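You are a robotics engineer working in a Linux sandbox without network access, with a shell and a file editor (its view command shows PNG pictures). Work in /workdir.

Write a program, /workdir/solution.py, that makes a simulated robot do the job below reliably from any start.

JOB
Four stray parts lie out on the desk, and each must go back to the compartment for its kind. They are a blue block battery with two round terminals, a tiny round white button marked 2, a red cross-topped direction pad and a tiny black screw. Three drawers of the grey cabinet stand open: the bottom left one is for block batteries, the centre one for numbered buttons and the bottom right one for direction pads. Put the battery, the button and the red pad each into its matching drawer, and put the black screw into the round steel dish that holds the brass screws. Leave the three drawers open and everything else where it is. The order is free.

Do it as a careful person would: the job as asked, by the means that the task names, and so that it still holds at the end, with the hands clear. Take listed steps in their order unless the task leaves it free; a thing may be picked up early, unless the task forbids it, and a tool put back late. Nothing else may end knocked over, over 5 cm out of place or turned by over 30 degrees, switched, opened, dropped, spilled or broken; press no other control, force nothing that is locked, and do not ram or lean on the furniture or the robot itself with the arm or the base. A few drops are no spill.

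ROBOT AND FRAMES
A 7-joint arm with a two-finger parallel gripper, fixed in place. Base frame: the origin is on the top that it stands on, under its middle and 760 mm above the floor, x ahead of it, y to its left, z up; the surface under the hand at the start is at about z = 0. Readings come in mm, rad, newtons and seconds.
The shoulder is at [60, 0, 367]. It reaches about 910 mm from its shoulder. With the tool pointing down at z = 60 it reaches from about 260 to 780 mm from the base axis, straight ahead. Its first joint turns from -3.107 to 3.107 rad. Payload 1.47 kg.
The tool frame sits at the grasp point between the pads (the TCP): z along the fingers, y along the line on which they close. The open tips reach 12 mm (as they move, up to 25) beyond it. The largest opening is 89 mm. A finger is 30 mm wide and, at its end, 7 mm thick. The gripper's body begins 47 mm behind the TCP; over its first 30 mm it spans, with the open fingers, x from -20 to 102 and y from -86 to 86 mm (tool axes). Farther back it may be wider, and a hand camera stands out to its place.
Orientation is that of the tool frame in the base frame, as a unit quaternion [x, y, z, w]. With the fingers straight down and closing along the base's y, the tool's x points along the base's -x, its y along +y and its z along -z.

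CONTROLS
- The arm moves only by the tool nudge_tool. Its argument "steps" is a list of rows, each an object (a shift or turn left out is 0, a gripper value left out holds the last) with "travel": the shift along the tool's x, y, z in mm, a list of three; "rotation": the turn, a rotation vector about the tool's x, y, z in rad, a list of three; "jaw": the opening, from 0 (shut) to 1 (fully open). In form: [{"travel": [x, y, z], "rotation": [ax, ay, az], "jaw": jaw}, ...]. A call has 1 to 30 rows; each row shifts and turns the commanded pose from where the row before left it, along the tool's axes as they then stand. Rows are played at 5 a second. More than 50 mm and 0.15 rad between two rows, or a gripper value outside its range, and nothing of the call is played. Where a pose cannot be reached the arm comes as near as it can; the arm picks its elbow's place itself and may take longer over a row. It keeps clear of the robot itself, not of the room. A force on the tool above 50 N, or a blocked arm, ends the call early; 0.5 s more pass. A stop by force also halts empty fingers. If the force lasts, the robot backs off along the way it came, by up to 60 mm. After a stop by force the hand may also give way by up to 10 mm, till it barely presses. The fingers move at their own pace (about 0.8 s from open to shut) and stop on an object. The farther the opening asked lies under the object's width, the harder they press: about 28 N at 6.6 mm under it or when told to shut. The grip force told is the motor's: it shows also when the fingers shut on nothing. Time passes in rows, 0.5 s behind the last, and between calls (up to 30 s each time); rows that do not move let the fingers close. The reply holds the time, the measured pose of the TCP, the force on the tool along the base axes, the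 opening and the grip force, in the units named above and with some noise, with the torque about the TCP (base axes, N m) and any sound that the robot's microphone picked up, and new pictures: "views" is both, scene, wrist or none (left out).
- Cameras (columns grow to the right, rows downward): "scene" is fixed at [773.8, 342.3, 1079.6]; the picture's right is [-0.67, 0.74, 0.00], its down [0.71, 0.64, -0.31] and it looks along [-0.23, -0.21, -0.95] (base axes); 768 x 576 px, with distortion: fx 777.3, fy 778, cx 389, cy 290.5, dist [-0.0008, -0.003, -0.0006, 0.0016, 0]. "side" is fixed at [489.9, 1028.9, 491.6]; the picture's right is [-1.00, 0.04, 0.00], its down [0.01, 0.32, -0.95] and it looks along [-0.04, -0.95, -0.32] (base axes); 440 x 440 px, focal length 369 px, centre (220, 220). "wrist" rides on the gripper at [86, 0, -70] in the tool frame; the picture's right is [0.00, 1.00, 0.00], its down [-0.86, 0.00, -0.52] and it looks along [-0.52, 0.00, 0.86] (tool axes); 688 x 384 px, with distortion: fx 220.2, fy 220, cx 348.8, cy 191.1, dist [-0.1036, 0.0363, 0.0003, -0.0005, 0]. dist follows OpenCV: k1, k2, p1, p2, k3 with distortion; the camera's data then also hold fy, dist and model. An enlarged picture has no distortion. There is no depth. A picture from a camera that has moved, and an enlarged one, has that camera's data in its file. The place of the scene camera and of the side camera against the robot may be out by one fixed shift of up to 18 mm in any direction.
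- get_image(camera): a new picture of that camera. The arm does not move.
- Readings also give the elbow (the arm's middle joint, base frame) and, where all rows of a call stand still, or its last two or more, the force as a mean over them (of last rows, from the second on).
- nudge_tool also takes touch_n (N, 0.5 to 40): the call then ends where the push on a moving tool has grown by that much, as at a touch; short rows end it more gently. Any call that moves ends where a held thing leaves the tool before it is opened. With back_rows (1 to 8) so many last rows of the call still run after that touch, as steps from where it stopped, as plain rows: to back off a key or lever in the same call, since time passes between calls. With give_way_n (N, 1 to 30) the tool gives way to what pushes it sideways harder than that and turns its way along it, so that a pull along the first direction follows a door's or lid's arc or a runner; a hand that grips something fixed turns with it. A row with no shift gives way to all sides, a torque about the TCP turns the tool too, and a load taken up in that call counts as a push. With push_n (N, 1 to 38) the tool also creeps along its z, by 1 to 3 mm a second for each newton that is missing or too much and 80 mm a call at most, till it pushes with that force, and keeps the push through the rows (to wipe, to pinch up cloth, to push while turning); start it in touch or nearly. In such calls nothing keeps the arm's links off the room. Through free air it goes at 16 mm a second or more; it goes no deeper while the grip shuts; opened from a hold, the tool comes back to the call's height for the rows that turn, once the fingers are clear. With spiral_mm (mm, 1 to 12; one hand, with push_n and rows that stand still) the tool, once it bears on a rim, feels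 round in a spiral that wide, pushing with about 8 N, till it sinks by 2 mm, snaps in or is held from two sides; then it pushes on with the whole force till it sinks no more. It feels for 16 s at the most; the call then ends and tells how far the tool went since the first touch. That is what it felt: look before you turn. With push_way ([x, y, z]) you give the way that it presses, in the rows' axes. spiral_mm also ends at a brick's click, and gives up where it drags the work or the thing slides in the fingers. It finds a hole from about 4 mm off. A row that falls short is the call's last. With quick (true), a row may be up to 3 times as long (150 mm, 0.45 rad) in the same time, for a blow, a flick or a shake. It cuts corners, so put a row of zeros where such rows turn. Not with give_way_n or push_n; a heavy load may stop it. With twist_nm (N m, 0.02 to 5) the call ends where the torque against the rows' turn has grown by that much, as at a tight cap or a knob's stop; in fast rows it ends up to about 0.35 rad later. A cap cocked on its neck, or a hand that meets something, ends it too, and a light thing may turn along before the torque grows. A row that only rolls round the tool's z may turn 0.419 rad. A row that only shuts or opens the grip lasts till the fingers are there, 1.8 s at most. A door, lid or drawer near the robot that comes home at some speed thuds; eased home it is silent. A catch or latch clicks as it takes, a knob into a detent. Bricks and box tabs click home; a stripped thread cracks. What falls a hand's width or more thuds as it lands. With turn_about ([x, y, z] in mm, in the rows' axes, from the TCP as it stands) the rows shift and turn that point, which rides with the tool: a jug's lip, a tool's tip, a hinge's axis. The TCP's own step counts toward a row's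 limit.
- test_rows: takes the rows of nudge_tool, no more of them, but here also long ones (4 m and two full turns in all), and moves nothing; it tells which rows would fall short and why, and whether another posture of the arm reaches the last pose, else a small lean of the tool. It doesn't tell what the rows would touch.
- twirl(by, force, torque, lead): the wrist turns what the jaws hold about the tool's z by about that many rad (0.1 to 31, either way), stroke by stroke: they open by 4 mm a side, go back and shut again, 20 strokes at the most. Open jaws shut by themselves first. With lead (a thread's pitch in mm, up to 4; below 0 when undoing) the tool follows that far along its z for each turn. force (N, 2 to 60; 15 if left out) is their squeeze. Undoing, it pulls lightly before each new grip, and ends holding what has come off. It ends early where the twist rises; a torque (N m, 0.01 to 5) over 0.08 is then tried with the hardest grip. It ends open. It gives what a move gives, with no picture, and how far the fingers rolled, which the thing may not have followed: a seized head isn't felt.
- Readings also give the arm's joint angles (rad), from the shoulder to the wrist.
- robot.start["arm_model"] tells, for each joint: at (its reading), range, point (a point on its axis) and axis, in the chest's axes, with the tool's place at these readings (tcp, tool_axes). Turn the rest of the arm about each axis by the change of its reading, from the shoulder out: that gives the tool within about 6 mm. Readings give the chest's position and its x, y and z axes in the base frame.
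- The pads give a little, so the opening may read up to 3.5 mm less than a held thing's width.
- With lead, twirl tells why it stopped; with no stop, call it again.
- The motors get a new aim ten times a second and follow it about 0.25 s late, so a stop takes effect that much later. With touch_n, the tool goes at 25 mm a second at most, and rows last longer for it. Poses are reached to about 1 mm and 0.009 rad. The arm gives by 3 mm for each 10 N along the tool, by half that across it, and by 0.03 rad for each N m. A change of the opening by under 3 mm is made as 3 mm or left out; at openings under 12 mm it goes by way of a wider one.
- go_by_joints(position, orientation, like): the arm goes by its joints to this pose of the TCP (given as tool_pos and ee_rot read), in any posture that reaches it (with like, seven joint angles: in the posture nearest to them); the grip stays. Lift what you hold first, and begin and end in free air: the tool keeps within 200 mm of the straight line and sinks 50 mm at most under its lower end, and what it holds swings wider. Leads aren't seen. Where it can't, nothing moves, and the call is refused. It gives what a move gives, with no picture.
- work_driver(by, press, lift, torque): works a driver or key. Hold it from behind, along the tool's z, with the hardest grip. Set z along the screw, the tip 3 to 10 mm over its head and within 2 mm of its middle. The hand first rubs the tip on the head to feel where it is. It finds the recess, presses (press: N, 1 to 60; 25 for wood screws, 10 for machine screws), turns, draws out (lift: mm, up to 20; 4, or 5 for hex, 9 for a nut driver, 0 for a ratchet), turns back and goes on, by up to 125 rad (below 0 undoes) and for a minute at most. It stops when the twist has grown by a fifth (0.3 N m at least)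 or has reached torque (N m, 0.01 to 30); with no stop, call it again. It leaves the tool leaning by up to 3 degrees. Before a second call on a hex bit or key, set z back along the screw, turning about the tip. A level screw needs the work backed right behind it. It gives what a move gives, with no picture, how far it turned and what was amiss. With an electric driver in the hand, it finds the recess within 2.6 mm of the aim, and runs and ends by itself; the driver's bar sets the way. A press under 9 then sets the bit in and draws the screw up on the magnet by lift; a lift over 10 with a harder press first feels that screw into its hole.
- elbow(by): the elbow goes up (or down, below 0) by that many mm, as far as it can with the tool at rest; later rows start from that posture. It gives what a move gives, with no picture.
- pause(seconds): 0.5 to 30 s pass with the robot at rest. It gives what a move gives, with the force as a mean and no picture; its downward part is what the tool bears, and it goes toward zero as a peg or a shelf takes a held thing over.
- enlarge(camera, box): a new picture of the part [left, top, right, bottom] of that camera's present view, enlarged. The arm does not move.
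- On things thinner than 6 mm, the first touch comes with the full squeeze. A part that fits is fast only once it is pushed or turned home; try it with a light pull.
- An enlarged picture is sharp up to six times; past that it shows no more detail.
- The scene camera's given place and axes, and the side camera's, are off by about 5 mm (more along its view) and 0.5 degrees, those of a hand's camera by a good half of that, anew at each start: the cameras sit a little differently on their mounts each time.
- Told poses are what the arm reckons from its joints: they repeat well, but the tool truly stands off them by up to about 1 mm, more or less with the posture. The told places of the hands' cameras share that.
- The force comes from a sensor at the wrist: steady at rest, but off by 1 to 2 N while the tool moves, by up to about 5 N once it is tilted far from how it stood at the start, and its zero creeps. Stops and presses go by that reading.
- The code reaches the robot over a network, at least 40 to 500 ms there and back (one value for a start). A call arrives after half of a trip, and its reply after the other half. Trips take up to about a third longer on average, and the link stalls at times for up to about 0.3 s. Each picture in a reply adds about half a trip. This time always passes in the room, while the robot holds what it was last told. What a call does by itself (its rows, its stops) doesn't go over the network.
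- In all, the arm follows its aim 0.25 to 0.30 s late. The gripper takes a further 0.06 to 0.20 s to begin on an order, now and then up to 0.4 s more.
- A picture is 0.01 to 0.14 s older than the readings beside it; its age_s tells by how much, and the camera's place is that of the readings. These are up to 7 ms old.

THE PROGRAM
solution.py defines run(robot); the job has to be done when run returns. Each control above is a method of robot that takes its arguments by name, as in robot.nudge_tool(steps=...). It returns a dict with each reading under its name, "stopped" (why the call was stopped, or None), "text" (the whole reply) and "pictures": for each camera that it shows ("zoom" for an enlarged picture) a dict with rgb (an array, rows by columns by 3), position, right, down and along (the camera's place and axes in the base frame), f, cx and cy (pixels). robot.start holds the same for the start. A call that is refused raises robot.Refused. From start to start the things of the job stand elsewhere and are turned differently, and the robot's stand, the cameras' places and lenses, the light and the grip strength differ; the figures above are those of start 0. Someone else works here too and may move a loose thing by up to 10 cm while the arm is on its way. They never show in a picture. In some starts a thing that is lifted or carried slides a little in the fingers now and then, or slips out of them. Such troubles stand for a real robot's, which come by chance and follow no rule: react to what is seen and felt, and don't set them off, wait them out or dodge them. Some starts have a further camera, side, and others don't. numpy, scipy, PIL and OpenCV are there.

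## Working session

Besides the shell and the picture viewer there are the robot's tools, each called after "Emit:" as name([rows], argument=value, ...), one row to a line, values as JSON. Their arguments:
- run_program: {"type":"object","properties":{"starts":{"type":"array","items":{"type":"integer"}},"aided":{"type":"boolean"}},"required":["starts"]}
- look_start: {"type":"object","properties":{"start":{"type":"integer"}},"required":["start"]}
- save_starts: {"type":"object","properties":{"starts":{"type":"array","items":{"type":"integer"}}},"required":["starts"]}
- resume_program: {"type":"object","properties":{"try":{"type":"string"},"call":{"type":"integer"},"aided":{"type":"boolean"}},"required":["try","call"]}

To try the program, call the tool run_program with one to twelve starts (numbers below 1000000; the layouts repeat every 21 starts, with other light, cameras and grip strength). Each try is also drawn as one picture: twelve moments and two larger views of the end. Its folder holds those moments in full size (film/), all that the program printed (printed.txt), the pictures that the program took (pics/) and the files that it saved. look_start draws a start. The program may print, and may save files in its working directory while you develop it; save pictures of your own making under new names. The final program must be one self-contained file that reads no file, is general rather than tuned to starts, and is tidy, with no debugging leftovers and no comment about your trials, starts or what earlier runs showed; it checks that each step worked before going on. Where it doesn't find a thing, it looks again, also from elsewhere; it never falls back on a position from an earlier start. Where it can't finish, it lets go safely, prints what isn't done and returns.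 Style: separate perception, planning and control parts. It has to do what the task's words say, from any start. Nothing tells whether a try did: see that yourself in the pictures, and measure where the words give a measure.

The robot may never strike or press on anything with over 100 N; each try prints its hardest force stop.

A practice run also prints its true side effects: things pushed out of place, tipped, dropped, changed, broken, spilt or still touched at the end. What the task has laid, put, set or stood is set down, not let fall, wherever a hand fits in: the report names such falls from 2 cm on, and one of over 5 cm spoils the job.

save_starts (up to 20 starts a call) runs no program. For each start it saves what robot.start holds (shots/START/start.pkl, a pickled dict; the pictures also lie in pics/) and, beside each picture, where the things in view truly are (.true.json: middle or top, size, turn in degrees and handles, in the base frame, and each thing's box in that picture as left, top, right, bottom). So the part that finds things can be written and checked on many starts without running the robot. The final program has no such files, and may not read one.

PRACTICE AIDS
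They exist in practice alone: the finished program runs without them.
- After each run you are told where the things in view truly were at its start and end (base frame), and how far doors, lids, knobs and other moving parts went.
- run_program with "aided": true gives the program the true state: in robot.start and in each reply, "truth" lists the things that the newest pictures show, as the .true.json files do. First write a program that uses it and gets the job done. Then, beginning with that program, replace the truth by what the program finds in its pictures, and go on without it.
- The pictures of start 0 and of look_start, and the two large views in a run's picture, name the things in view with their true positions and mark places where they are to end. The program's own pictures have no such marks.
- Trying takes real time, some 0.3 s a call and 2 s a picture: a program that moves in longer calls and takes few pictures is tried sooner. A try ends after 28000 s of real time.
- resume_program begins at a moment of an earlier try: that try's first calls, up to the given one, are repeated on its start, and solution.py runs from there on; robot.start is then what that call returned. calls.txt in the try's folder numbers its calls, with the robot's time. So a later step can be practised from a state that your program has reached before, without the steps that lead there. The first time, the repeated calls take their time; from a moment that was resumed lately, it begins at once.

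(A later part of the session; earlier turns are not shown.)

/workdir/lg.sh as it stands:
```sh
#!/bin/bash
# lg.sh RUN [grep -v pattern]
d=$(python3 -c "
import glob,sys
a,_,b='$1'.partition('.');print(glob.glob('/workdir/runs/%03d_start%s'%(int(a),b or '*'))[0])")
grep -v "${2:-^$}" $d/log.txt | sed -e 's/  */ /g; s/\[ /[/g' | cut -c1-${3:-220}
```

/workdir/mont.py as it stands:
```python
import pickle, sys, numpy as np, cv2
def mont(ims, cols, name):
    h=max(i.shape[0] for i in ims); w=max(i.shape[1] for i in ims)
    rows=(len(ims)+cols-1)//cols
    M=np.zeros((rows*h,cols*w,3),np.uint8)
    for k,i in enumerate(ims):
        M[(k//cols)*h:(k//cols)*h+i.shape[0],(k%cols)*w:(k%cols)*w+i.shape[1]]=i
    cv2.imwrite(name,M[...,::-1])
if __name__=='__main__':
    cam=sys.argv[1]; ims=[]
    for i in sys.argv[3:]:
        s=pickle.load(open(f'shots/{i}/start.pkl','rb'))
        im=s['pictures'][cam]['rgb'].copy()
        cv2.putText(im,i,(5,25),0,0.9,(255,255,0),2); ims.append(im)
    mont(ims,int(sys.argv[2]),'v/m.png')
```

Emit:
run_program(starts=[12,15,17,19,20,32,34])

```text
start 12: the program ran to its end; ended at 403 s after 170 calls; force stops 0; side effects: none; picture: runs/023_start12/film.png
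truly, at the start (base frame, mm): block battery middle [141.0, 451.0, 24.0], turned -65.0 degrees; bottom left spares cabinet drawer inside top [471.0, 401.0, 12.0], turned -90.0 degrees; face button middle [239.0, 117.0, 5.0], turned 62.0 degrees; middle middle spares cabinet drawer inside top [471.0, 285.0, 89.0], turned -90.0 degrees; red direction pad middle [293.0, 167.0, 4.0], turned -141.0 degrees; bottom right spares cabinet drawer inside top [471.0, 169.0, 12.0], turned -90.0 degrees; screw dish middle [61.0, -249.0, 12.0], turned -89.0 degrees; black spare shell middle [577.0, 230.0, 620.0], turned -90.0 degrees; top middle spares cabinet drawer middle [590.0, 285.0, 184.0], slid to 0.0 (shut 0.0, open 125.0); middle middle spares cabinet drawer middle [470.0, 285.0, 107.0], slid to 120.0 (shut 0.0, open 125.0); face button middle [431.0, 307.0, 94.0], turned -90.0 degrees; top left spares cabinet drawer middle [590.0, 401.0, 184.0], slid to 0.0 (shut 0.0, open 125.0); top right spares cabinet drawer middle [590.0, 169.0, 184.0], slid to 0.0 (shut 0.0, open 125.0); face button middle [471.0, 307.0, 94.0], turned -90.0 degrees; blue spare shell middle [577.0, 40.0, 620.0], turned -90.0 degrees; middle left spares cabinet drawer middle [590.0, 401.0, 107.0], slid to 0.0 (shut 0.0, open 125.0)
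truly, at the end (base frame, mm): block battery middle [436.0, 377.0, 36.0], turned -90.0 degrees; face button middle [441.0, 282.0, 94.0], turned 176.0 degrees; middle middle spares cabinet drawer inside top [471.0, 285.0, 89.0], turned -90.0 degrees; red direction pad middle [449.0, 177.0, 19.0], turned 38.0 degrees; bottom right spares cabinet drawer inside top [471.0, 169.0, 12.0], turned -90.0 degrees; small screw middle [59.0, -259.0, 16.0], turned 132.0 degrees; screw dish middle [61.0, -249.0, 12.0], turned -89.0 degrees; brass screw middle [49.0, -264.0, 16.0], turned 95.0 degrees; brass screw middle [50.0, -246.0, 16.0], turned -155.0 degrees; brass screw middle [74.0, -251.0, 16.0], turned -35.0 degrees; brass screw middle [72.0, -235.0, 16.0], turned -105.0 degrees; black precision screwdriver middle [247.0, -387.0, 9.0], turned 161.0 degrees; grey-faced rumble motor middle [289.0, -332.0, 12.0], turned -86.0 degrees; pouch battery middle [297.0, -305.0, 13.0], turned -62.0 degrees; right motor lead middle [301.0, -346.0, 32.0]; red battery lead middle [314.0, -338.0, 34.0]
truly, parts that move: top middle spares cabinet drawer slides from 0 (shut) to 125 (open) mm: 0 at the start, 0 to 0 on the way, 0 at the end; middle middle spares cabinet drawer slides from 0 (shut) to 125 (open) mm: 120 at the start, 120 to 120 on the way, 120 at the end; top left spares cabinet drawer slides from 0 (shut) to 125 (open) mm: 0 at the start, 0 to 0 on the way, 0 at the end; top right spares cabinet drawer slides from 0 (shut) to 125 (open) mm: 0 at the start, 0 to 0 on the way, 0 at the end; middle left spares cabinet drawer slides from 0 (shut) to 125 (open) mm: 0 at the start, 0 to 0 on the way, 0 at the end; middle right spares cabinet drawer slides from 0 (shut) to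 125 (open) mm: 0 at the start, 0 to 0 on the way, 0 at the end; bottom right spares cabinet drawer slides from 0 (shut) to 125 (open) mm: 120 at the start, 120 to 120 on the way, 120 at the end; bottom left spares cabinet drawer slides from 0 (shut) to 125 (open) mm: 120 at the start, 120 to 120 on the way, 120 at the end
battery: put away
button: put away
pad: put away
screw: put away
all four parts are put away
cpu 68

start 15: the program ran to its end; ended at 403 s after 185 calls; force stops 0; side effects: none; picture: runs/023_start15/film.png
truly, at the start (base frame, mm): block battery middle [430.0, 211.0, 24.0], turned 102.0 degrees; bottom left spares cabinet drawer inside top [829.0, 162.0, 12.0], turned -135.0 degrees; face button middle [398.0, 237.0, 5.0], turned -79.0 degrees; middle middle spares cabinet drawer inside top [747.0, 80.0, 89.0], turned -135.0 degrees; red direction pad middle [513.0, 107.0, 4.0], turned -69.0 degrees; bottom right spares cabinet drawer inside top [665.0, -2.0, 12.0], turned -135.0 degrees; screw dish middle [299.0, 55.0, 12.0], turned -53.0 degrees; repair card middle [396.0, 424.0, 0.0], turned -135.0 degrees
truly, at the end (base frame, mm): block battery middle [791.0, 164.0, 20.0], turned -40.0 degrees; face button middle [716.0, 108.0, 94.0], turned 6.0 degrees; red direction pad middle [664.0, -2.0, 16.0], turned 78.0 degrees; bottom right spares cabinet drawer inside top [665.0, -2.0, 12.0], turned -135.0 degrees; small screw middle [300.0, 52.0, 16.0], turned 174.0 degrees; screw dish middle [299.0, 55.0, 12.0], turned -53.0 degrees; brass screw middle [298.0, 35.0, 16.0], turned 131.0 degrees; brass screw middle [289.0, 50.0, 16.0], turned -119.0 degrees; brass screw middle [311.0, 61.0, 16.0], turned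 1.0 degrees; brass screw middle [300.0, 72.0, 16.0], turned -69.0 degrees; white cell pack middle [476.0, 22.0, 5.0], turned -132.0 degrees; blue pry tool middle [326.0, -156.0, 4.0], turned -128.0 degrees; blue cell pack middle [508.0, -5.0, 5.0], turned -140.0 degrees; silver-faced rumble motor middle [233.0, -207.0, 12.0], turned -139.0 degrees; black cell pack middle [541.0, -32.0, 5.0], turned -129.0 degrees; pouch battery middle [207.0, -214.0, 13.0], turned -107.0 degrees
truly, parts that move: top right spares cabinet drawer slides from 0 (shut) to 125 (open) mm: 0 at the start, 0 to 0 on the way, 0 at the end; bottom right spares cabinet drawer slides from 0 (shut) to 125 (open) mm: 120 at the start, 120 to 120 on the way, 120 at the end; isopropyl alcohol spray trigger turns from 0 (shut) to 20 (open) degrees: -0 at the start, -0 to -0 on the way, -0 at the end; charge key slides from 0 (shut) to 2 (open) mm: -0 at the start, -0 to -0 on the way, -0 at the end; middle middle spares cabinet drawer slides from 0 (shut) to 125 (open) mm: 120 at the start, 120 to 120 on the way, 120 at the end; bottom left spares cabinet drawer slides from 0 (shut) to 125 (open) mm: 120 at the start, 120 to 120.4 on the way, 120.4 at the end; top left spares cabinet drawer slides from 0 (shut) to 125 (open) mm: 0 at the start, 0 to 0 on the way, 0 at the end; top middle spares cabinet drawer slides from 0 (shut) to 125 (open) mm: 0 at the start, 0 to 0 on the way, 0 at the end
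battery: the part slipped out of the fingers
battery: put away
button: put away
pad: put away
screw: put away
all four parts are put away
cpu 74

start 17: the program ran to its end; ended at 594 s after 234 calls; force stops 0; side effects: none; picture: runs/023_start17/film.png
truly, at the start (base frame, mm): block battery middle [721.0, -173.0, 24.0], turned 85.0 degrees; bottom left spares cabinet drawer inside top [701.0, -472.0, 12.0], turned 180.0 degrees; face button middle [528.0, -194.0, 5.0], turned -7.0 degrees; middle middle spares cabinet drawer inside top [585.0, -472.0, 89.0], turned 180.0 degrees; red direction pad middle [336.0, -270.0, 4.0], turned -63.0 degrees; bottom right spares cabinet drawer inside top [469.0, -472.0, 12.0], turned 180.0 degrees; screw dish middle [212.0, -120.0, 12.0], turned 110.0 degrees; soda crystals tub middle [130.0, -578.0, 664.0], turned 180.0 degrees
truly, at the end (base frame, mm): block battery middle [682.0, -441.0, 36.0], turned 90.0 degrees; bottom left spares cabinet drawer inside top [701.0, -471.0, 12.0], turned 180.0 degrees; face button middle [585.0, -430.0, 94.0], turned 68.0 degrees; middle middle spares cabinet drawer inside top [585.0, -472.0, 89.0], turned 180.0 degrees; red direction pad middle [467.0, -464.0, 16.0], turned 109.0 degrees; bottom right spares cabinet drawer inside top [469.0, -472.0, 12.0], turned 180.0 degrees; small screw middle [206.0, -120.0, 16.0], turned -68.0 degrees; screw dish middle [212.0, -120.0, 12.0], turned 110.0 degrees; brass screw middle [223.0, -119.0, 16.0], turned 44.0 degrees; brass screw middle [206.0, -137.0, 16.0], turned 94.0 degrees; brass screw middle [199.0, -122.0, 16.0], turned 164.0 degrees; brass screw middle [218.0, -102.0, 16.0], turned -66.0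 degrees; blue pry tool middle [120.0, -341.0, 4.0], turned -173.0 degrees; white cell pack middle [352.0, -321.0, 5.0], turned -177.0 degrees; silver-faced rumble motor middle [18.0, -311.0, 12.0], turned 176.0 degrees; blue cell pack middle [356.0, -363.0, 5.0], turned 175.0 degrees
truly, parts that move: bottom right spares cabinet drawer slides from 0 (shut) to 125 (open) mm: 120 at the start, 120 to 120 on the way, 120 at the end; middle middle spares cabinet drawer slides from 0 (shut) to 125 (open) mm: 120 at the start, 120 to 120 on the way, 120 at the end; top right spares cabinet drawer slides from 0 (shut) to 125 (open) mm: 0 at the start, 0 to 0 on the way, 0 at the end; bottom left spares cabinet drawer slides from 0 (shut) to 125 (open) mm: 120 at the start, 120 to 120.7 on the way, 120.7 at the end; top left spares cabinet drawer slides from 0 (shut) to 125 (open) mm: 0 at the start, 0 to 0 on the way, 0 at the end; isopropyl alcohol spray trigger turns from 0 (shut) to 20 (open) degrees: -0 at the start, -0 to -0 on the way, -0 at the end; top middle spares cabinet drawer slides from 0 (shut) to 125 (open) mm: 0 at the start, 0 to 0 on the way, 0 at the end; middle left spares cabinet drawer slides from 0 (shut) to 125 (open) mm: 0 at the start, 0 to 0 on the way, 0 at the end
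battery: put away
button: the fingers closed to 0.0 mm instead of 10 mm
button: put away
pad: put away
screw: the fingers closed to 0.0 mm instead of 4 mm
screw: the fingers closed to 0.0 mm instead of 4 mm
screw: put away
all four parts are put away
cpu 83

start 19: the program ran to its end; ended at 395 s after 173 calls; force stops 0; side effects: none; picture: runs/023_start19/film.png
truly, at the start (base frame, mm): block battery middle [539.0, 327.0, 24.0], turned 111.0 degrees; bottom left spares cabinet drawer inside top [794.0, 127.0, 12.0], turned -135.0 degrees; face button middle [344.0, 170.0, 5.0], turned 43.0 degrees; middle middle spares cabinet drawer inside top [712.0, 45.0, 89.0], turned -135.0 degrees; red direction pad middle [471.0, 54.0, 4.0], turned 78.0 degrees; bottom right spares cabinet drawer inside top [630.0, -37.0, 12.0], turned -135.0 degrees; screw dish middle [262.0, 89.0, 12.0], turned 68.0 degrees; blue spare shell middle [613.0, -203.0, 620.0], turned -135.0 degrees; top right spares cabinet drawer middle [713.0, -121.0, 184.0], slid to 0.0 (shut 0.0, open 125.0); isopropyl alcohol spray trigger middle [482.0, -330.0, 180.0], turned to -0.0 degrees (shut 0.0, open 20.0); black spare shell middle [747.0, -68.0, 620.0], turned -135.0 degrees; soda crystals tub middle [465.0, -352.0, 664.0], turned -135.0 degrees; middle right spares cabinet drawer middle [713.0, -121.0, 107.0], slid to 0.0 (shut 0.0, open 125.0); cell charger plug middle [642.0, -331.0, 140.0], turned -135.0 degrees; top middle spares cabinet drawer middle [795.0, -39.0, 184.0], slid to 0.0 (shut 0.0, open 125.0); charge key middle [481.0, -221.0, 27.0], slid to -0.0 (shut 0.0, open 2.0)
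truly, at the end (base frame, mm): block battery middle [809.0, 123.0, 36.0], turned -45.0 degrees; bottom left spares cabinet drawer inside top [794.0, 127.0, 12.0], turned -135.0 degrees; face button middle [691.0, 68.0, 94.0], turned 118.0 degrees; middle middle spares cabinet drawer inside top [712.0, 45.0, 89.0], turned -135.0 degrees; red direction pad middle [609.0, -18.0, 16.0], turned 145.0 degrees; bottom right spares cabinet drawer inside top [630.0, -37.0, 12.0], turned -135.0 degrees; small screw middle [265.0, 89.0, 16.0], turned -96.0 degrees; screw dish middle [262.0, 89.0, 12.0], turned 68.0 degrees; brass screw middle [250.0, 96.0, 16.0], turned 122.0 degrees; brass screw middle [278.0, 98.0, 16.0], turned -108.0 degrees; brass screw middle [270.0, 83.0, 16.0], turned 2.0 degrees; brass screw middle [246.0, 80.0, 16.0], turned 52.0 degrees; white cell pack middle [441.0, -13.0, 5.0], turned -132.0 degrees; blue cell pack middle [473.0, -40.0, 5.0], turned -140.0 degrees; blue pry tool middle [291.0, -191.0, 4.0], turned -128.0 degrees; black cell pack middle [506.0, -67.0, 5.0], turned -129.0 degrees
truly, parts that move: top right spares cabinet drawer slides from 0 (shut) to 125 (open) mm: 0 at the start, 0 to 0 on the way, 0 at the end; isopropyl alcohol spray trigger turns from 0 (shut) to 20 (open) degrees: -0 at the start, -0 to -0 on the way, -0 at the end; middle right spares cabinet drawer slides from 0 (shut) to 125 (open) mm: 0 at the start, 0 to 0 on the way, 0 at the end; top middle spares cabinet drawer slides from 0 (shut) to 125 (open) mm: 0 at the start, 0 to 0 on the way, 0 at the end; charge key slides from 0 (shut) to 2 (open) mm: -0 at the start, -0 to -0 on the way, -0 at the end; middle middle spares cabinet drawer slides from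 0 (shut) to 125 (open) mm: 120 at the start, 120 to 120 on the way, 120 at the end; bottom right spares cabinet drawer slides from 0 (shut) to 125 (open) mm: 120 at the start, 120 to 120 on the way, 120 at the end; bottom left spares cabinet drawer slides from 0 (shut) to 125 (open) mm: 120 at the start, 120 to 120 on the way, 120 at the end
battery: put away
button: put away
pad: put away
screw: put away
all four parts are put away
cpu 70

start 20: the program ran to its end; ended at 339 s after 154 calls; force stops 0; side effects: none; picture: runs/023_start20/film.png
truly, at the start (base frame, mm): block battery middle [474.0, 349.0, 24.0], turned -89.0 degrees; bottom left spares cabinet drawer inside top [829.0, 233.0, 12.0], turned -135.0 degrees; face button middle [392.0, 178.0, 5.0], turned 84.0 degrees; middle middle spares cabinet drawer inside top [747.0, 151.0, 89.0], turned -135.0 degrees; red direction pad middle [472.0, 173.0, 4.0], turned -137.0 degrees; bottom right spares cabinet drawer inside top [665.0, 69.0, 12.0], turned -135.0 degrees; screw dish middle [221.0, 140.0, 12.0], turned -172.0 degrees; repair card middle [396.0, 495.0, 0.0], turned -135.0 degrees
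truly, at the end (base frame, mm): block battery middle [786.0, 244.0, 36.0], turned -40.0 degrees; bottom left spares cabinet drawer inside top [829.0, 234.0, 12.0], turned -135.0 degrees; face button middle [711.0, 182.0, 94.0], turned -172.0 degrees; middle middle spares cabinet drawer inside top [747.0, 151.0, 89.0], turned -135.0 degrees; red direction pad middle [655.0, 61.0, 16.0], turned -26.0 degrees; bottom right spares cabinet drawer inside top [665.0, 69.0, 12.0], turned -135.0 degrees; small screw middle [219.0, 141.0, 16.0], turned 102.0 degrees; screw dish middle [221.0, 140.0, 12.0], turned -172.0 degrees; brass screw middle [222.0, 151.0, 16.0], turned 122.0 degrees; brass screw middle [236.0, 131.0, 16.0], turned 172.0 degrees; brass screw middle [220.0, 126.0, 16.0], turned -118.0 degrees; brass screw middle [204.0, 150.0, 16.0], turned 12.0 degrees; white cell pack middle [476.0, 93.0, 5.0], turned -132.0 degrees; blue pry tool middle [326.0, -85.0, 4.0], turned -128.0 degrees; silver-faced rumble motor middle [233.0, -136.0, 12.0], turned -139.0 degrees; left motor lead middle [238.0, -145.0, 29.0]
truly, parts that move: isopropyl alcohol spray trigger turns from 0 (shut) to 20 (open) degrees: -0 at the start, -0 to -0 on the way, -0 at the end; top right spares cabinet drawer slides from 0 (shut) to 125 (open) mm: 0 at the start, 0 to 0 on the way, 0 at the end; charge key slides from 0 (shut) to 2 (open) mm: -0 at the start, -0 to -0 on the way, -0 at the end; store key slides from 0 (shut) to 2 (open) mm: -0 at the start, -0 to -0 on the way, -0 at the end; bottom right spares cabinet drawer slides from 0 (shut) to 125 (open) mm: 120 at the start, 120 to 120 on the way, 120 at the end; middle middle spares cabinet drawer slides from 0 (shut) to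 125 (open) mm: 120 at the start, 120 to 120 on the way, 120 at the end; bottom left spares cabinet drawer slides from 0 (shut) to 125 (open) mm: 120 at the start, 120 to 120.6 on the way, 120.6 at the end; left trigger turns from 0 (shut) to 18 (open) degrees: -0 at the start, -0 to -0 on the way, -0 at the end
battery: put away
button: put away
pad: put away
screw: put away
all four parts are put away
cpu 54

start 32: the program ran to its end; ended at 460 s after 209 calls; force stops 0; side effects: none; picture: runs/023_start32/film.png
truly, at the start (base frame, mm): block battery middle [203.0, -422.0, 24.0], turned -170.0 degrees; bottom left spares cabinet drawer inside top [233.0, -829.0, 12.0], turned 135.0 degrees; face button middle [217.0, -460.0, 5.0], turned 29.0 degrees; middle middle spares cabinet drawer inside top [151.0, -747.0, 89.0], turned 135.0 degrees; red direction pad middle [139.0, -419.0, 4.0], turned 76.0 degrees; bottom right spares cabinet drawer inside top [69.0, -665.0, 12.0], turned 135.0 degrees; screw dish middle [185.0, -104.0, 12.0], turned -46.0 degrees; isopropyl alcohol spray trigger middle [-224.0, -517.0, 180.0], turned to -0.0 degrees (shut 0.0, open 20.0); soda crystals tub middle [-246.0, -501.0, 664.0], turned 135.0 degrees; blue spare shell middle [-97.0, -648.0, 620.0], turned 135.0 degrees; lid middle [-246.0, -501.0, 716.0], turned 135.0 degrees; pad tester plug middle [-359.0, -543.0, 140.0], turned 135.0 degrees; isopropyl alcohol spray middle [-246.0, -539.0, 112.0], turned -135.0 degrees; left trigger middle [-195.0, -286.0, 40.0], turned to -0.0 degrees (shut 0.0, open 18.0); wireless mouse box middle [-395.0, -352.0, 705.0], turned 135.0 degrees; controller rear shell middle [-173.0, -369.0, 12.0], turned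 177.0 degrees
truly, at the end (base frame, mm): block battery middle [250.0, -793.0, 36.0], turned -146.0 degrees; bottom left spares cabinet drawer inside top [234.0, -828.0, 12.0], turned 135.0 degrees; face button middle [175.0, -722.0, 94.0], turned 152.0 degrees; middle middle spares cabinet drawer inside top [151.0, -747.0, 89.0], turned 135.0 degrees; red direction pad middle [75.0, -658.0, 16.0], turned -50.0 degrees; bottom right spares cabinet drawer inside top [69.0, -665.0, 12.0], turned 135.0 degrees; small screw middle [179.0, -102.0, 16.0], turned 52.0 degrees; screw dish middle [185.0, -104.0, 12.0], turned -46.0 degrees; brass screw middle [186.0, -123.0, 16.0], turned 138.0 degrees; brass screw middle [196.0, -96.0, 16.0], turned 8.0 degrees; brass screw middle [175.0, -109.0, 16.0], turned -112.0 degrees; brass screw middle [183.0, -86.0, 16.0], turned -62.0 degrees; blue pry tool middle [-85.0, -326.0, 4.0], turned 142.0 degrees; pouch battery middle [-143.0, -207.0, 13.0], turned 163.0 degrees; silver-faced rumble motor middle [-136.0, -233.0, 12.0], turned 131.0 degrees; grey-faced rumble motor middle [-156.0, -181.0, 12.0], turned 139.0 degrees
truly, parts that move: isopropyl alcohol spray trigger turns from 0 (shut) to 20 (open) degrees: -0 at the start, -0 to -0 on the way, -0 at the end; left trigger turns from 0 (shut) to 18 (open) degrees: -0 at the start, -0 to -0 on the way, -0 at the end; left bumper button slides from 0 (shut) to 1 (open) mm: -0 at the start, -0 to -0 on the way, -0 at the end; right trigger turns from 0 (shut) to 18 (open) degrees: -0 at the start, -0 to -0 on the way, -0 at the end; charge key slides from 0 (shut) to 2 (open) mm: -0 at the start, -0 to -0 on the way, -0 at the end; store key slides from 0 (shut) to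 2 (open) mm: -0 at the start, -0 to -0 on the way, -0 at the end; middle middle spares cabinet drawer slides from 0 (shut) to 125 (open) mm: 120 at the start, 120 to 120 on the way, 120 at the end; bottom right spares cabinet drawer slides from 0 (shut) to 125 (open) mm: 120 at the start, 120 to 120 on the way, 120 at the end
battery: put away
button: put away
pad: put away
screw: the dish is not where it was
screw: put away
all four parts are put away
cpu 71

start 34: the program ran to its end; ended at 1114 s after 492 calls; force stops 0; side effects: none; picture: runs/023_start34/film.png
truly, at the start (base frame, mm): block battery middle [665.0, 72.0, 24.0], turned 1.0 degrees; face button middle [501.0, 163.0, 5.0], turned 170.0 degrees; red direction pad middle [430.0, 44.0, 4.0], turned -172.0 degrees; bottom right spares cabinet drawer inside top [630.0, -37.0, 12.0], turned -135.0 degrees; screw dish middle [301.0, 62.0, 12.0], turned -3.0 degrees; soda crystals tub middle [465.0, -352.0, 664.0], turned -135.0 degrees; isopropyl alcohol spray trigger middle [482.0, -330.0, 180.0], turned to -0.0 degrees (shut 0.0, open 20.0); lid middle [465.0, -352.0, 716.0], turned -135.0 degrees; wireless mouse box middle [317.0, -501.0, 705.0], turned -135.0 degrees; left trigger middle [251.0, -301.0, 40.0], turned to -0.0 degrees (shut 0.0, open 18.0); isopropyl alcohol spray middle [504.0, -352.0, 112.0], turned -45.0 degrees; pad tester plug middle [508.0, -465.0, 140.0], turned -135.0 degrees; controller rear shell middle [334.0, -279.0, 12.0], turned -93.0 degrees; blue pry tool middle [291.0, -191.0, 4.0], turned -128.0 degrees; charge key middle [481.0, -221.0, 27.0], slid to -0.0 (shut 0.0, open 2.0); opened game controller middle [191.0, -292.0, 32.0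], turned -152.0 degrees
truly, at the end (base frame, mm): block battery middle [793.0, 129.0, 25.0], turned -68.0 degrees; face button middle [689.0, 64.0, 94.0], turned -98.0 degrees; red direction pad middle [619.0, -28.0, 16.0], turned -35.0 degrees; screw dish middle [301.0, 62.0, 12.0], turned -3.0 degrees; fume fan rotor middle [131.0, -576.0, 83.0], turned to -0.0 degrees (shut 0.0, open 360.0); fume fan switch middle [140.0, -522.0, 24.0], slid to 0.0 (shut 0.0, open 10.0); wire clip middle [164.0, -421.0, 4.0], turned -135.0 degrees; wire clip middle [150.0, -417.0, 6.0], turned -134.0 degrees; fume fan middle [120.0, -566.0, 73.0], turned -135.0 degrees; wire clip middle [145.0, -414.0, 5.0], turned -135.0 degrees; wire clip middle [154.0, -410.0, 4.0], turned -135.0 degrees; right trigger middle [167.0, -347.0, 40.0], turned to -0.0 degrees (shut 0.0, open 18.0); green pry tool middle [295.0, -528.0, 65.0], turned -152.0 degrees; wire clip middle [127.0, -412.0, 3.0], turned -135.0 degrees; wire clip middle [151.0, -394.0, 6.0], turned -135.0 degrees; wire clip middle [161.0, -389.0, 4.0], turned -135.0 degrees
truly, parts that move: isopropyl alcohol spray trigger turns from 0 (shut) to 20 (open) degrees: -0 at the start, -0 to -0 on the way, -0 at the end; left trigger turns from 0 (shut) to 18 (open) degrees: -0 at the start, -0 to -0 on the way, -0 at the end; charge key slides from 0 (shut) to 2 (open) mm: -0 at the start, -0 to -0 on the way, -0 at the end; top right spares cabinet drawer slides from 0 (shut) to 125 (open) mm: 0 at the start, 0 to 0 on the way, 0 at the end; middle middle spares cabinet drawer slides from 0 (shut) to 125 (open) mm: 120 at the start, 120 to 120 on the way, 120 at the end; bottom right spares cabinet drawer slides from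 0 (shut) to 125 (open) mm: 120 at the start, 120 to 120 on the way, 120 at the end; middle right spares cabinet drawer slides from 0 (shut) to 125 (open) mm: 0 at the start, 0 to 0 on the way, 0 at the end; top middle spares cabinet drawer slides from 0 (shut) to 125 (open) mm: 0 at the start, 0 to 0 on the way, 0 at the end
battery: it cannot be carried straight from where it lies
battery: the part slipped out of the fingers
battery: it cannot be carried straight from where it lies
battery: put away
button: put away
pad: put away
screw: the part slipped out of the fingers
screw: the part slipped out of the fingers
screw: it cannot be carried straight from where it lies
screw: it cannot be carried straight from where it lies
screw: it cannot be carried straight from where it lies
screw: it cannot be carried straight from where it lies
not done: screw
cpu 220
```

```bash
cd /workdir && ./lg.sh 23.34 | sed -n '/pad: put/,$p' | cut -c1-300 | grep -v 'test_rows' | head -100
```

```text
PRINT pad: put away
 #211 nudge 14 [369.4 249.9 149.1] w 88.4 F [0.3 0.9 0.4] q [0.4 -0.2 0.2 2.8 -0. 0.7 1.9] 
LOOK 35 inspect_dish f 412 eye [293. 277. 224.] [-75. -12. 7.]
 measure_dish [0.78, [301.2 59.8 24. ]] 0.1s
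 brass_area 70.00 0.0s
 #214 nudge 9 [207.8 284.3 131.1] w 88.4 F [-0.3 0.5 0. ] q [0.1 -0.1 -0.1 2.8 -0. 0.4 1.3] 
 #215 nudge 3 [209.3 282.7 119.2] w 88.4 F [0.2 0.3 0.3] q [0.1 -0. -0.1 2.8 -0. 0.4 1.3] 
LOOK 36 inspect f 689 eye [132. 325. 185.] [-75. -1. -0.]
 find_parts [Part(screw [393.5 -95. ] yaw 5 h 4 q 1.00)] 0.0s
 plan_transfer [Rel(b19 o0 w 4 gtilt 5 gcost 13 at [300. 272. 20.] [-213. -3. 13.] drop 4 h 3 sink 3 cost 18), Route([[209, 283, 119], [132, 311, 146], [126, 322, 91]]), Route([[122, 317, 26], [128, 307, 81], [295, 274, 
 #218 nudge 1 [209.2 282.6 119.3] w 19.5 F [0.2 0.3 0.2] q [0.1 -0. -0.1 2.8 -0. 0.4 1.3] 
 #219 nudge 19 [131.9 311.5 145.6] w 19.5 F [0. 0.3 0.5] q [0.1 -0.1 -0.3 2.8 0. 0.4 -0.4] 
 #220 nudge 5 [125.5 321.4 90.8] w 19.5 F [0.2 0.4 0. ] q [0. 0.2 -0.2 2.7 0.4 0.2 -0.7] 
LOOK 37 look_again f 1298 eye [72. 261. 164.] [5. 0. 5.]
 find_parts [Part(screw [395.8 -95.5] yaw 4 h 4 q 1.00)] 0.1s
 look_again Part(screw [395.8 -95.5] yaw 4 h 4 q 1.00) 0.2s
 #222 nudge 10 4.0 [121.3 316.8 32.5] w 19.5 F [0.2 0. 0.5] q [-0.2 0.4 0.1 2.6 0.6 -0. -0.9] 
 #223 nudge 10 2.5 [121.2 316.3 26.4] w 19.5 F [0.4 0. 0.6] q [-0.3 0.5 0.1 2.6 0.6 -0.1 -0.9] stopped in row 9: the force on the tool changed by as much as was asked; the commanded pos 
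 #224 nudge 6 [121.2 316.3 26.3] w 19.5 F [-0.7 0.6 6.3] q [-0.3 0.5 0.1 2.6 0.6 -0. -0.9] 
 #225 nudge 1 [120.1 316.9 25.6] w 3.6 F [-1.3 1. 6.3] q [-0.3 0.5 0.1 2.6 0.6 -0. -0.9] 
 #226 nudge 6 [124.1 311.4 49.1] w 0.0 F [0.1 -0.3 0.4] q [-0.1 0.4 -0. 2.7 0.6 0. -0.8] stopped in row 3: the held thing left the tool; the commanded pose is now the measured one 
PRINT screw: the part slipped out of the fingers
 #227 nudge 6 [118.1 301. 103.9] w 0.0 F [0.2 0.3 0.6] q [0.1 0.2 -0.3 2.7 0.3 0.2 -0.6] 
 #228 nudge 1 [118. 301. 103.7] w 88.9 F [0.3 0.2 0.6] q [0.1 0.2 -0.3 2.7 0.3 0.2 -0.6] 
 #230 nudge 3 [117.8 301.2 126.1] w 88.9 F [0.1 0.5 0.5] q [0.2 0.1 -0.4 2.7 0.2 0.3 -0.5] 
 #231 nudge 21 [369.6 249.8 149.7] w 88.9 F [0.1 0.5 0.1] q [0.4 -0.2 0.2 2.8 -0. 0.8 1.9] 
LOOK 38 has_arrived f 412 eye [293. 276. 224.] [-75. -12. 7.]
 newcomer_area 1.50 0.1s
 #234 nudge 5 [380.5 272.5 151.3] w 88.9 F [0. 1.2 0.1] q [0.4 -0.2 0.2 2.8 -0. 0.9 1.9] 
LOOK 39 inspect_dish f 402 eye [301. 287. 227.] [-74. -19. 9.]
 measure_dish [0.77, [300.7 59.3 24. ]] 0.1s
 brass_area 78.75 0.0s
 #237 nudge 11 [183.5 289.8 233.6] w 88.9 F [-0.3 1.3 0.9] q [0.1 -0.4 0. 2.7 -0.6 0.9 2. ] 
LOOK 40 look_over f 328 eye [142. 320. 331.] [-82. -1. 26.]
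 find_parts [Part(screw [392.1 -96. ] yaw 13 h 4 q 1.00), Part(screw [566.2 4.5] yaw 52 h 4 q 0.62), Part(screw [299.2 79.2] yaw 171 h 4 q 0.37), Part(screw [437.1 -39.6] yaw 49 h 4 q 0.31)] 0.3s
 find_dishes [[0.74, [302.5 60.5 24. ]], [0.60, [322.3 -238.3 24. ]], [0.44, [538.3 -202.3 24. ]]] 0.5s
 #240 nudge 8 [194.6 273.6 120.7] w 88.9 F [0.1 0.7 0.2] q [0.2 -0. -0.2 2.8 -0. 0.3 1.4] 
LOOK 41 inspect f 736 eye [126. 328. 188.] [-83. 1. 0.]
 find_parts [Part(screw [393. -96.] yaw 12 h 4 q 1.00)] 0.0s
 plan_transfer [Rel(b19 o0 w 4 gtilt 5 gcost 13 at [300. 278. 23.] [-245. 0. 6.] drop 6 h 6 sink 3 cost 18), Route([[195, 274, 121], [132, 312, 146], [126, 323, 91]]), Route([[123, 318, 26], [124, 320, 61], [124, 320, 73
 #243 nudge 1 [194.6 273.3 121. ] w 19.5 F [0.1 0.7 0.3] q [0.2 -0. -0.2 2.8 -0. 0.3 1.4] 
 #244 nudge 22 [132.1 312. 145.9] w 19.5 F [0. 0.1 0.7] q [0.2 -0.1 -0.4 2.8 0.1 0.4 -0.5] 
 #245 nudge 5 [126.2 323.1 90.6] w 19.5 F [0.1 0.6 0.5] q [0.1 0.2 -0.3 2.7 0.5 0.2 -0.9] 
LOOK 42 look_again f 1298 eye [81. 257. 165.] [12. 0. 5.]
 find_parts [Part(screw [396. -96.4] yaw 11 h 4 q 1.00)] 0.1s
 look_again Part(screw [396. -96.4] yaw 11 h 4 q 1.00) 0.2s
 #247 nudge 10 4.0 [121.6 317.6 32.8] w 19.5 F [-0.1 0.1 0.4] q [-0.1 0.4 0. 2.6 0.8 0. -1.2] 
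 #248 nudge 10 2.5 [120.5 317.2 26.3] w 19.5 F [0.2 0.3 0.9] q [-0.2 0.5 0.1 2.6 0.9 -0. -1.2] stopped in row 9: the force on the tool changed by as much as was asked; the commanded pos 
 #249 nudge 6 [120.4 317.3 26.2] w 19.5 F [-0.9 0.7 7.2] q [-0.2 0.5 0.1 2.6 0.9 0. -1.2] 
 #250 nudge 1 [120.6 317.6 25.7] w 3.6 F [0.4 0.4 4.7] q [-0.2 0.5 0.1 2.6 0.9 -0. -1.2] 
 #251 nudge 5 [122.8 320.3 58.9] w 3.6 F [0.2 0.3 0. ] q [-0. 0.3 -0.1 2.7 0.7 0.1 -1.1] 
 #252 nudge 3 [121.6 320.2 72.4] w 3.6 F [0.3 0.1 0.1] q [0. 0.3 -0.2 2.7 0.7 0.1 -1. ] 
 #253 nudge 9 [222.1 319.7 72.8] w 3.6 F [0.3 0.3 0.3] q [0. 0.1 0.1 2.9 0.9 -0. -1. ] 
 #254 nudge 24 [252.4 304.7 82.2] w 0.0 F [-0.2 0.2 0.8] q [1.3 0.1 -1. 3. 0.7 0. 0.3] stopped in row 18: the held thing left the tool; the commanded pose is now the measured on 
PRINT screw: the part slipped out of the fingers
 #255 nudge 4 [252.6 304.5 104.1] w 0.0 F [0. 0.6 0.6] q [2.1 0.2 -1.8 3. 0.8 0.2 0.2] 
 #256 nudge 1 [252.5 304.6 104. ] w 88.9 F [-0.2 0.5 0.6] q [2.1 0.2 -1.8 3. 0.8 0.2 0.2] 
 #258 nudge 5 [246.1 294.2 159.4] w 88.9 F [0.1 0.7 0.7] q [2.4 0.6 -2.1 3. 0.8 0.6 0.2] 
 #259 nudge 14 [326.1 127.7 389.5] w 88.9 F [0.4 0.2 0.2] q [2.6 0.5 -2.3 2.2 0.4 1.4 0.8] 
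 #260 go_by 0 [326. 127.6 389.9] w 88.9 F [0.3 0.7 0.5] q [0.4 -0.3 0.1 2.2 0. 1.3 -0. ] 
 straighten None 0.7s
 #262 nudge 28 [379.4 273. 151.6] w 88.9 F [0.6 0.9 0.4] q [0.1 -0.2 0.5 2.8 0.1 0.9 1.8] 
LOOK 43 has_arrived f 400 eye [300. 287. 227.] [-73. -18. 9.]
 newcomer_area 0.00 0.1s
 #265 nudge 4 [375.6 254.9 152.1] w 88.9 F [-0.1 0.8 0. ] q [0.1 -0.2 0.6 2.8 0.1 0.8 1.9] 
LOOK 44 inspect_dish f 418 eye [301. 281. 229.] [-77. -13. 9.]
 measure_dish [0.79, [301.2 59.8 24. ]] 0.1s
 brass_area 76.50 0.0s
 #268 nudge 7 [299.6 277.5 237. ] w 88.9 F [-0.5 0.6 0.4] q [-0. -0.5 0.5 2.7 -0.1 1.1 1.9] 
LOOK 45 look_over f 328 eye [250. 299. 332.] [-81. -7. 24.]
 find_parts [Part(screw [308.6 -2.8] yaw 165 h 4 q 0.84), Part(screw [285.7 73.5] yaw 124 h 4 q 0.77), Part(screw [314.3 47.6] yaw 138 h 4 q 0.66), Part(screw [296. 51.2] yaw 63 h 4 q 0.54)] 0.2s
 find_dishes [[0.73, [299.9 62.3 24. ]]] 0.5s
 #271 nudge 13 [300.1 246.9 127.2] w 88.9 F [0.8 0.7 -0.2] q [-0.1 -0.1 0.4 2.8 0.2 0.6 2. ] 
LOOK 46 inspect f 667 eye [251. 319. 194.] [-108. -8. 1.]
 find_parts [Part(screw [309.3 -1.4] yaw 168 h 4 q 0.55)] 0.1s
 plan_transfer [Rel(b19 o0 w 4 gtilt 0 gcost 6 at [302. 280. 24.] [-1. -0. -0.] drop 7 h 7 sink 3 cost 12), Route([[300, 247, 127], [300, 247, 139], [253, 317, 135], [253, 317, 90]]), Route([[253, 317, 25], [253, 317, 60
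 #274 nudge 1 [299.8 246.9 127. ] w 20.3 F [0.6 0.1 -0.1] q [-0.1 -0.1 0.4 2.8 0.2 0.6 2. ] 
 #275 nudge 3 [300. 247.3 138.7] w 20.3 F [0.3 0.2 -0.3] q [-0.1 -0.1 0.4 2.8 0.2 0.6 2. ] 
 #276 nudge 23 [253.2 316.9 134.3] w 20.3 F [0.4 0.3 0.1] q [0. -0.3 -0. 3. -0. 0.4 0.2] 
 #277 nudge 4 [252.5 317.1 89.8] w 20.3 F [0.8 0.1 0.3] q [0. -0. -0. 3. 0. 0.2 0.2] 
LOOK 47 look_again f 1286 eye [178. 271. 156.] [-12. 0. -0.]
 find_parts [Part(screw [311.7 -2.9] yaw 170 h 4 q 0.28)] 0.1s
 look_again None 0.2s
 #279 nudge 3 [252.5 317.1 101.6] w 20.3 F [0.3 0.2 0.4] q [0. -0.1 -0. 3. 0. 0.2 0.2] 
 #280 nudge 1 [252.4 317. 101.5] w 88.9 F [0.2 0.3 0.4] q [0. -0.1 -0. 3. 0. 0.2 0.2] 
 #282 nudge 4 [252.8 317.4 133.6] w 88.9 F [0.2 0.3 -0.1] q [0. -0.3 -0. 3. -0. 0.4 0.2] 
 #283 nudge 24 [300.8 248.8 119. ] w 88.9 F [0.8 0.3 -0.6] q [-0.1 -0. 0.4 2.8 0.2 0.6 2. ] 
LOOK 48 inspect f 626 eye [250. 320. 185.] [-109. -12. 0.]
 find_parts [Part(screw [309.2 -1.3] yaw 164 h 4 q 0.50)] 0.1s
LOOK 49 inspect f 254 eye [250. 320. 185.] [-109. -12. 0.]
 find_parts [Part(screw [309.1 -1.7] yaw 165 h 4 q 0.86)] 0.1s
 #287 nudge 4 [306. 255.4 124.1] w 88.9 F [0.2 0.1 -0.5] q [-0.1 -0.1 0.4 2.8 0.2 0.7 1.9] 
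LOOK 50 inspect f 671 eye [249. 322. 191.] [-106. -14. 1.]
 find_parts [Part(screw [309.2 -1.4] yaw 164 h 4 q 0.48)] 0.1s
LOOK 51 inspect f 305 eye [249. 322. 191.] [-106. -14. 1.]
 find_parts [Part(screw [309.1 -1.7] yaw 163 h 4 q 0.71)] 0.1s
 #291 nudge 6 [398.1 235.1 123.7] w 88.9 F [0.5 0.2 -0.6] q [0.1 -0.1 0.5 2.8 0.3 0.7 1.9] 
LOOK 52 inspect f 730 eye [322. 285. 187.] [-90. -16. -0.]
 find_parts [Part(screw [288.2 71.8] yaw 114 h 4 q 0.34)] 0.1s
LOOK 53 inspect f 290 eye [322. 285. 187.] [-90. -16. -0.]
```

```bash
cd /workdir && python3 lib.py 23.34 46 47 && ./lg.sh 23.34 '^    #' | sed -n '/LOOK 53/,$p' | cut -c1-170 | grep -v 'test_rows\|find_dishes' | head -70
```

```text
LOOK 53 inspect f 290 eye [322. 285. 187.] [-90. -16. -0.]
 find_parts [Part(screw [288.3 71.5] yaw 111 h 4 q 0.37)] 0.1s
LOOK 54 inspect f 694 eye [286. 284. 186.] [-106. -12. -3.]
LOOK 55 inspect f 208 eye [286. 284. 186.] [-106. -12. -3.]
 find_parts [Part(screw [285.8 74.1] yaw 112 h 4 q 0.35), Part(screw [315.5 46.8] yaw 137 h 4 q 0.35)] 0.1s
LOOK 56 look_over f 324 eye [233. 317. 335.] [-89. -9. 23.]
 find_parts [Part(screw [308.2 -2.4] yaw 155 h 4 q 0.87), Part(screw [285.5 75.7] yaw 109 h 4 q 0.44), Part(screw [314.4 49.4] yaw 152 h 4 q 0.33)] 0.2s
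LOOK 57 look_over f 338 eye [161. 407. 338.] [-109. -4. 25.]
 find_parts [Part(screw [445.6 -50.8] yaw 81 h 4 q 0.86), Part(screw [307.2 -1.8] yaw 157 h 4 q 0.85), Part(screw [365.8 -334.6] yaw 61 h 4 q 0.28)] 0.2s
LOOK 58 inspect f 668 eye [121. 256. 189.] [-111. 1. -1.]
LOOK 59 inspect f 229 eye [121. 256. 189.] [-111. 1. -1.]
 find_parts [Part(screw [308.9 -2.7] yaw 175 h 4 q 0.89), Part(screw [273.6 82.9] yaw 124 h 4 q 0.78), Part(screw [305.5 52.3] yaw 131 h 4 q 0.57), Part(screw [285.5 57. 
LOOK 60 inspect f 603 eye [261. 329. 186.] [-110. -16. -0.]
 find_parts [Part(screw [309.1 -1.4] yaw 164 h 4 q 0.48)] 0.0s
LOOK 61 inspect f 320 eye [260. 329. 186.] [-110. -16. -0.]
 find_parts [Part(screw [309.1 -1.6] yaw 166 h 4 q 0.72)] 0.1s
LOOK 62 inspect f 834 eye [-24. 513. 201.] [-87. -4. -3.]
LOOK 63 inspect f 205 eye [-24. 513. 201.] [-87. -4. -3.]
LOOK 64 look_over f 406 eye [389. 319. 342.] [131. 29. 20.]
 find_parts [Part(screw [322. 48.6] yaw 147 h 4 q 0.50)] 0.1s
LOOK 65 look_over f 322 eye [174. 170. 330.] [90. 0. 25.]
 find_parts [Part(screw [312.6 -1.2] yaw 157 h 4 q 0.85), Part(screw [312. 47.9] yaw 151 h 4 q 0.58), Part(screw [555.7 -10.4] yaw 47 h 4 q 0.40), Part(screw [442.1 -38. 
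LOOK 66 inspect f 681 eye [107. 167. 187.] [64. 1. 9.]
 find_parts [Part(screw [492.5 -19.3] yaw 160 h 4 q 0.26)] 0.1s
LOOK 67 inspect f 297 eye [107. 167. 187.] [64. 1. 9.]
 find_parts [Part(screw [538.9 -146.2] yaw 50 h 4 q 0.33)] 0.1s
LOOK 68 inspect f 632 eye [130. 247. 189.] [59. 0. -0.]
LOOK 69 inspect f 239 eye [130. 247. 189.] [59. 0. -0.]
 find_parts [Part(screw [312.7 -1.9] yaw 174 h 4 q 0.87), Part(screw [309.7 52.4] yaw 134 h 4 q 0.49)] 0.3s
LOOK 70 inspect f 711 eye [242. 309. 189.] [108. 6. -2.]
 find_parts [Part(screw [311.8 0.4] yaw 170 h 4 q 0.44)] 0.0s
LOOK 71 inspect f 205 eye [242. 309. 189.] [108. 6. -2.]
 find_parts [Part(screw [311.4 0.3] yaw 4 h 4 q 0.88)] 0.1s
LOOK 72 look_over f 357 eye [393. 163. 325.] [115. 0. 22.]
 find_parts [Part(screw [288.8 68.3] yaw 115 h 4 q 0.64), Part(screw [318.3 41.5] yaw 140 h 4 q 0.62), Part(screw [89.6 215.2] yaw 160 h 4 q 0.50), Part(screw [308. 69.4]
LOOK 73 inspect f 778 eye [595. 292. 180.] [179. 22. -5.]
LOOK 74 inspect f 261 eye [595. 292. 180.] [179. 22. -5.]
LOOK 75 look_over f 406 eye [183. -79. 325.] [127. 0. 19.]
 find_parts [Part(screw [718.2 153.1] yaw 42 h 4 q 0.25)] 0.1s
LOOK 76 inspect f 631 eye [73. -78. 187.] [-53. -0. -0.]
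LOOK 77 inspect f 291 eye [73. -78. 188.] [-53. -0. -0.]
LOOK 78 look_over f 429 eye [382. -67. 335.] [-39. -0. 19.]
 straighten None 0.8s
LOOK 79 survey f 459 eye [296. 0. 172.] [129. 0. -31.]
LOOK 80 look_over f 408 eye [408. 675. 353.] [-230. -27. 14.]
LOOK 81 look_over f 329 eye [143. 653. 324.] [-160. -4. 23.]
 find_parts [Part(screw [306.4 -572. ] yaw 5 h 4 q 0.64), Part(screw [364.7 -531.1] yaw 41 h 4 q 0.52), Part(screw [180.4 -70.7] yaw 48 h 4 q 0.32), Part(screw [327.4 -48
LOOK 82 inspect f 913 eye [-38. 722. 234.] [-97. 7. 13.]
 find_parts [Part(screw [336.1 -550.7] yaw 169 h 4 q 0.35)] 0.3s
LOOK 83 inspect f 437 eye [-38. 722. 234.] [-97. 7. 13.]
 find_parts [Part(screw [340.6 -543.5] yaw 48 h 4 q 0.33), Part(screw [393.9 -566.7] yaw 23 h 4 q 0.33), Part(screw [399.3 -537.6] yaw 25 h 4 q 0.27)] 0.2s
LOOK 84 inspect f 883 eye [-35. 666. 229.] [-98. 1. 14.]
 find_parts [Part(screw [341.2 -563.3] yaw 176 h 4 q 0.37)] 0.3s
LOOK 85 inspect f 366 eye [-35. 666. 229.] [-98. 1. 14.]
LOOK 86 inspect f 620 eye [277. 445. 193.] [-144. -29. 12.]
LOOK 87 inspect f 292 eye [277. 445. 193.] [-144. -29. 12.]
LOOK 88 inspect f 768 eye [-34. 668. 212.] [-101. -2. 3.]
 find_parts [Part(screw [338.2 -500.8] yaw 151 h 4 q 0.36)] 0.1s
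LOOK 89 inspect f 339 eye [-34. 668. 212.] [-101. -2. 3.]
 find_parts [Part(screw [337.5 -500.3] yaw 143 h 4 q 0.58)] 0.1s
LOOK 90 inspect f 1021 eye [-38. 671. 238.] [-96. 0. 21.]
 find_parts [Part(screw [349.4 -573.3] yaw 176 h 4 q 0.63), Part(screw [352.6 -577.6] yaw 176 h 4 q 0.61), Part(screw [351.8 -595.6] yaw 87 h 4 q 0.54), Part(screw [360. 
 plan_transfer None 0.1s
PRINT screw: it cannot be carried straight from where it lies
LOOK 91 inspect f 916 eye [-37. 705. 235.] [-96. 6. 14.]
 find_parts [Part(screw [371.4 -577.5] yaw 1 h 4 q 0.37)] 0.5s
LOOK 92 inspect f 447 eye [-37. 705. 234.] [-96. 6. 14.]
 find_parts [Part(screw [371.5 -577.5] yaw 1 h 4 q 0.60), Part(screw [361.3 -599.4] yaw 76 h 4 q 0.41), Part(screw [387.5 -573.6] yaw 19 h 4 q 0.34)] 0.2s
LOOK 93 inspect f 984 eye [-41. 685. 236.] [-95. 5. 19.]
 find_parts [Part(screw [363.9 -582.5] yaw 176 h 4 q 0.40), Part(screw [348.3 -566.3] yaw 3 h 4 q 0.38)] 0.5s
```

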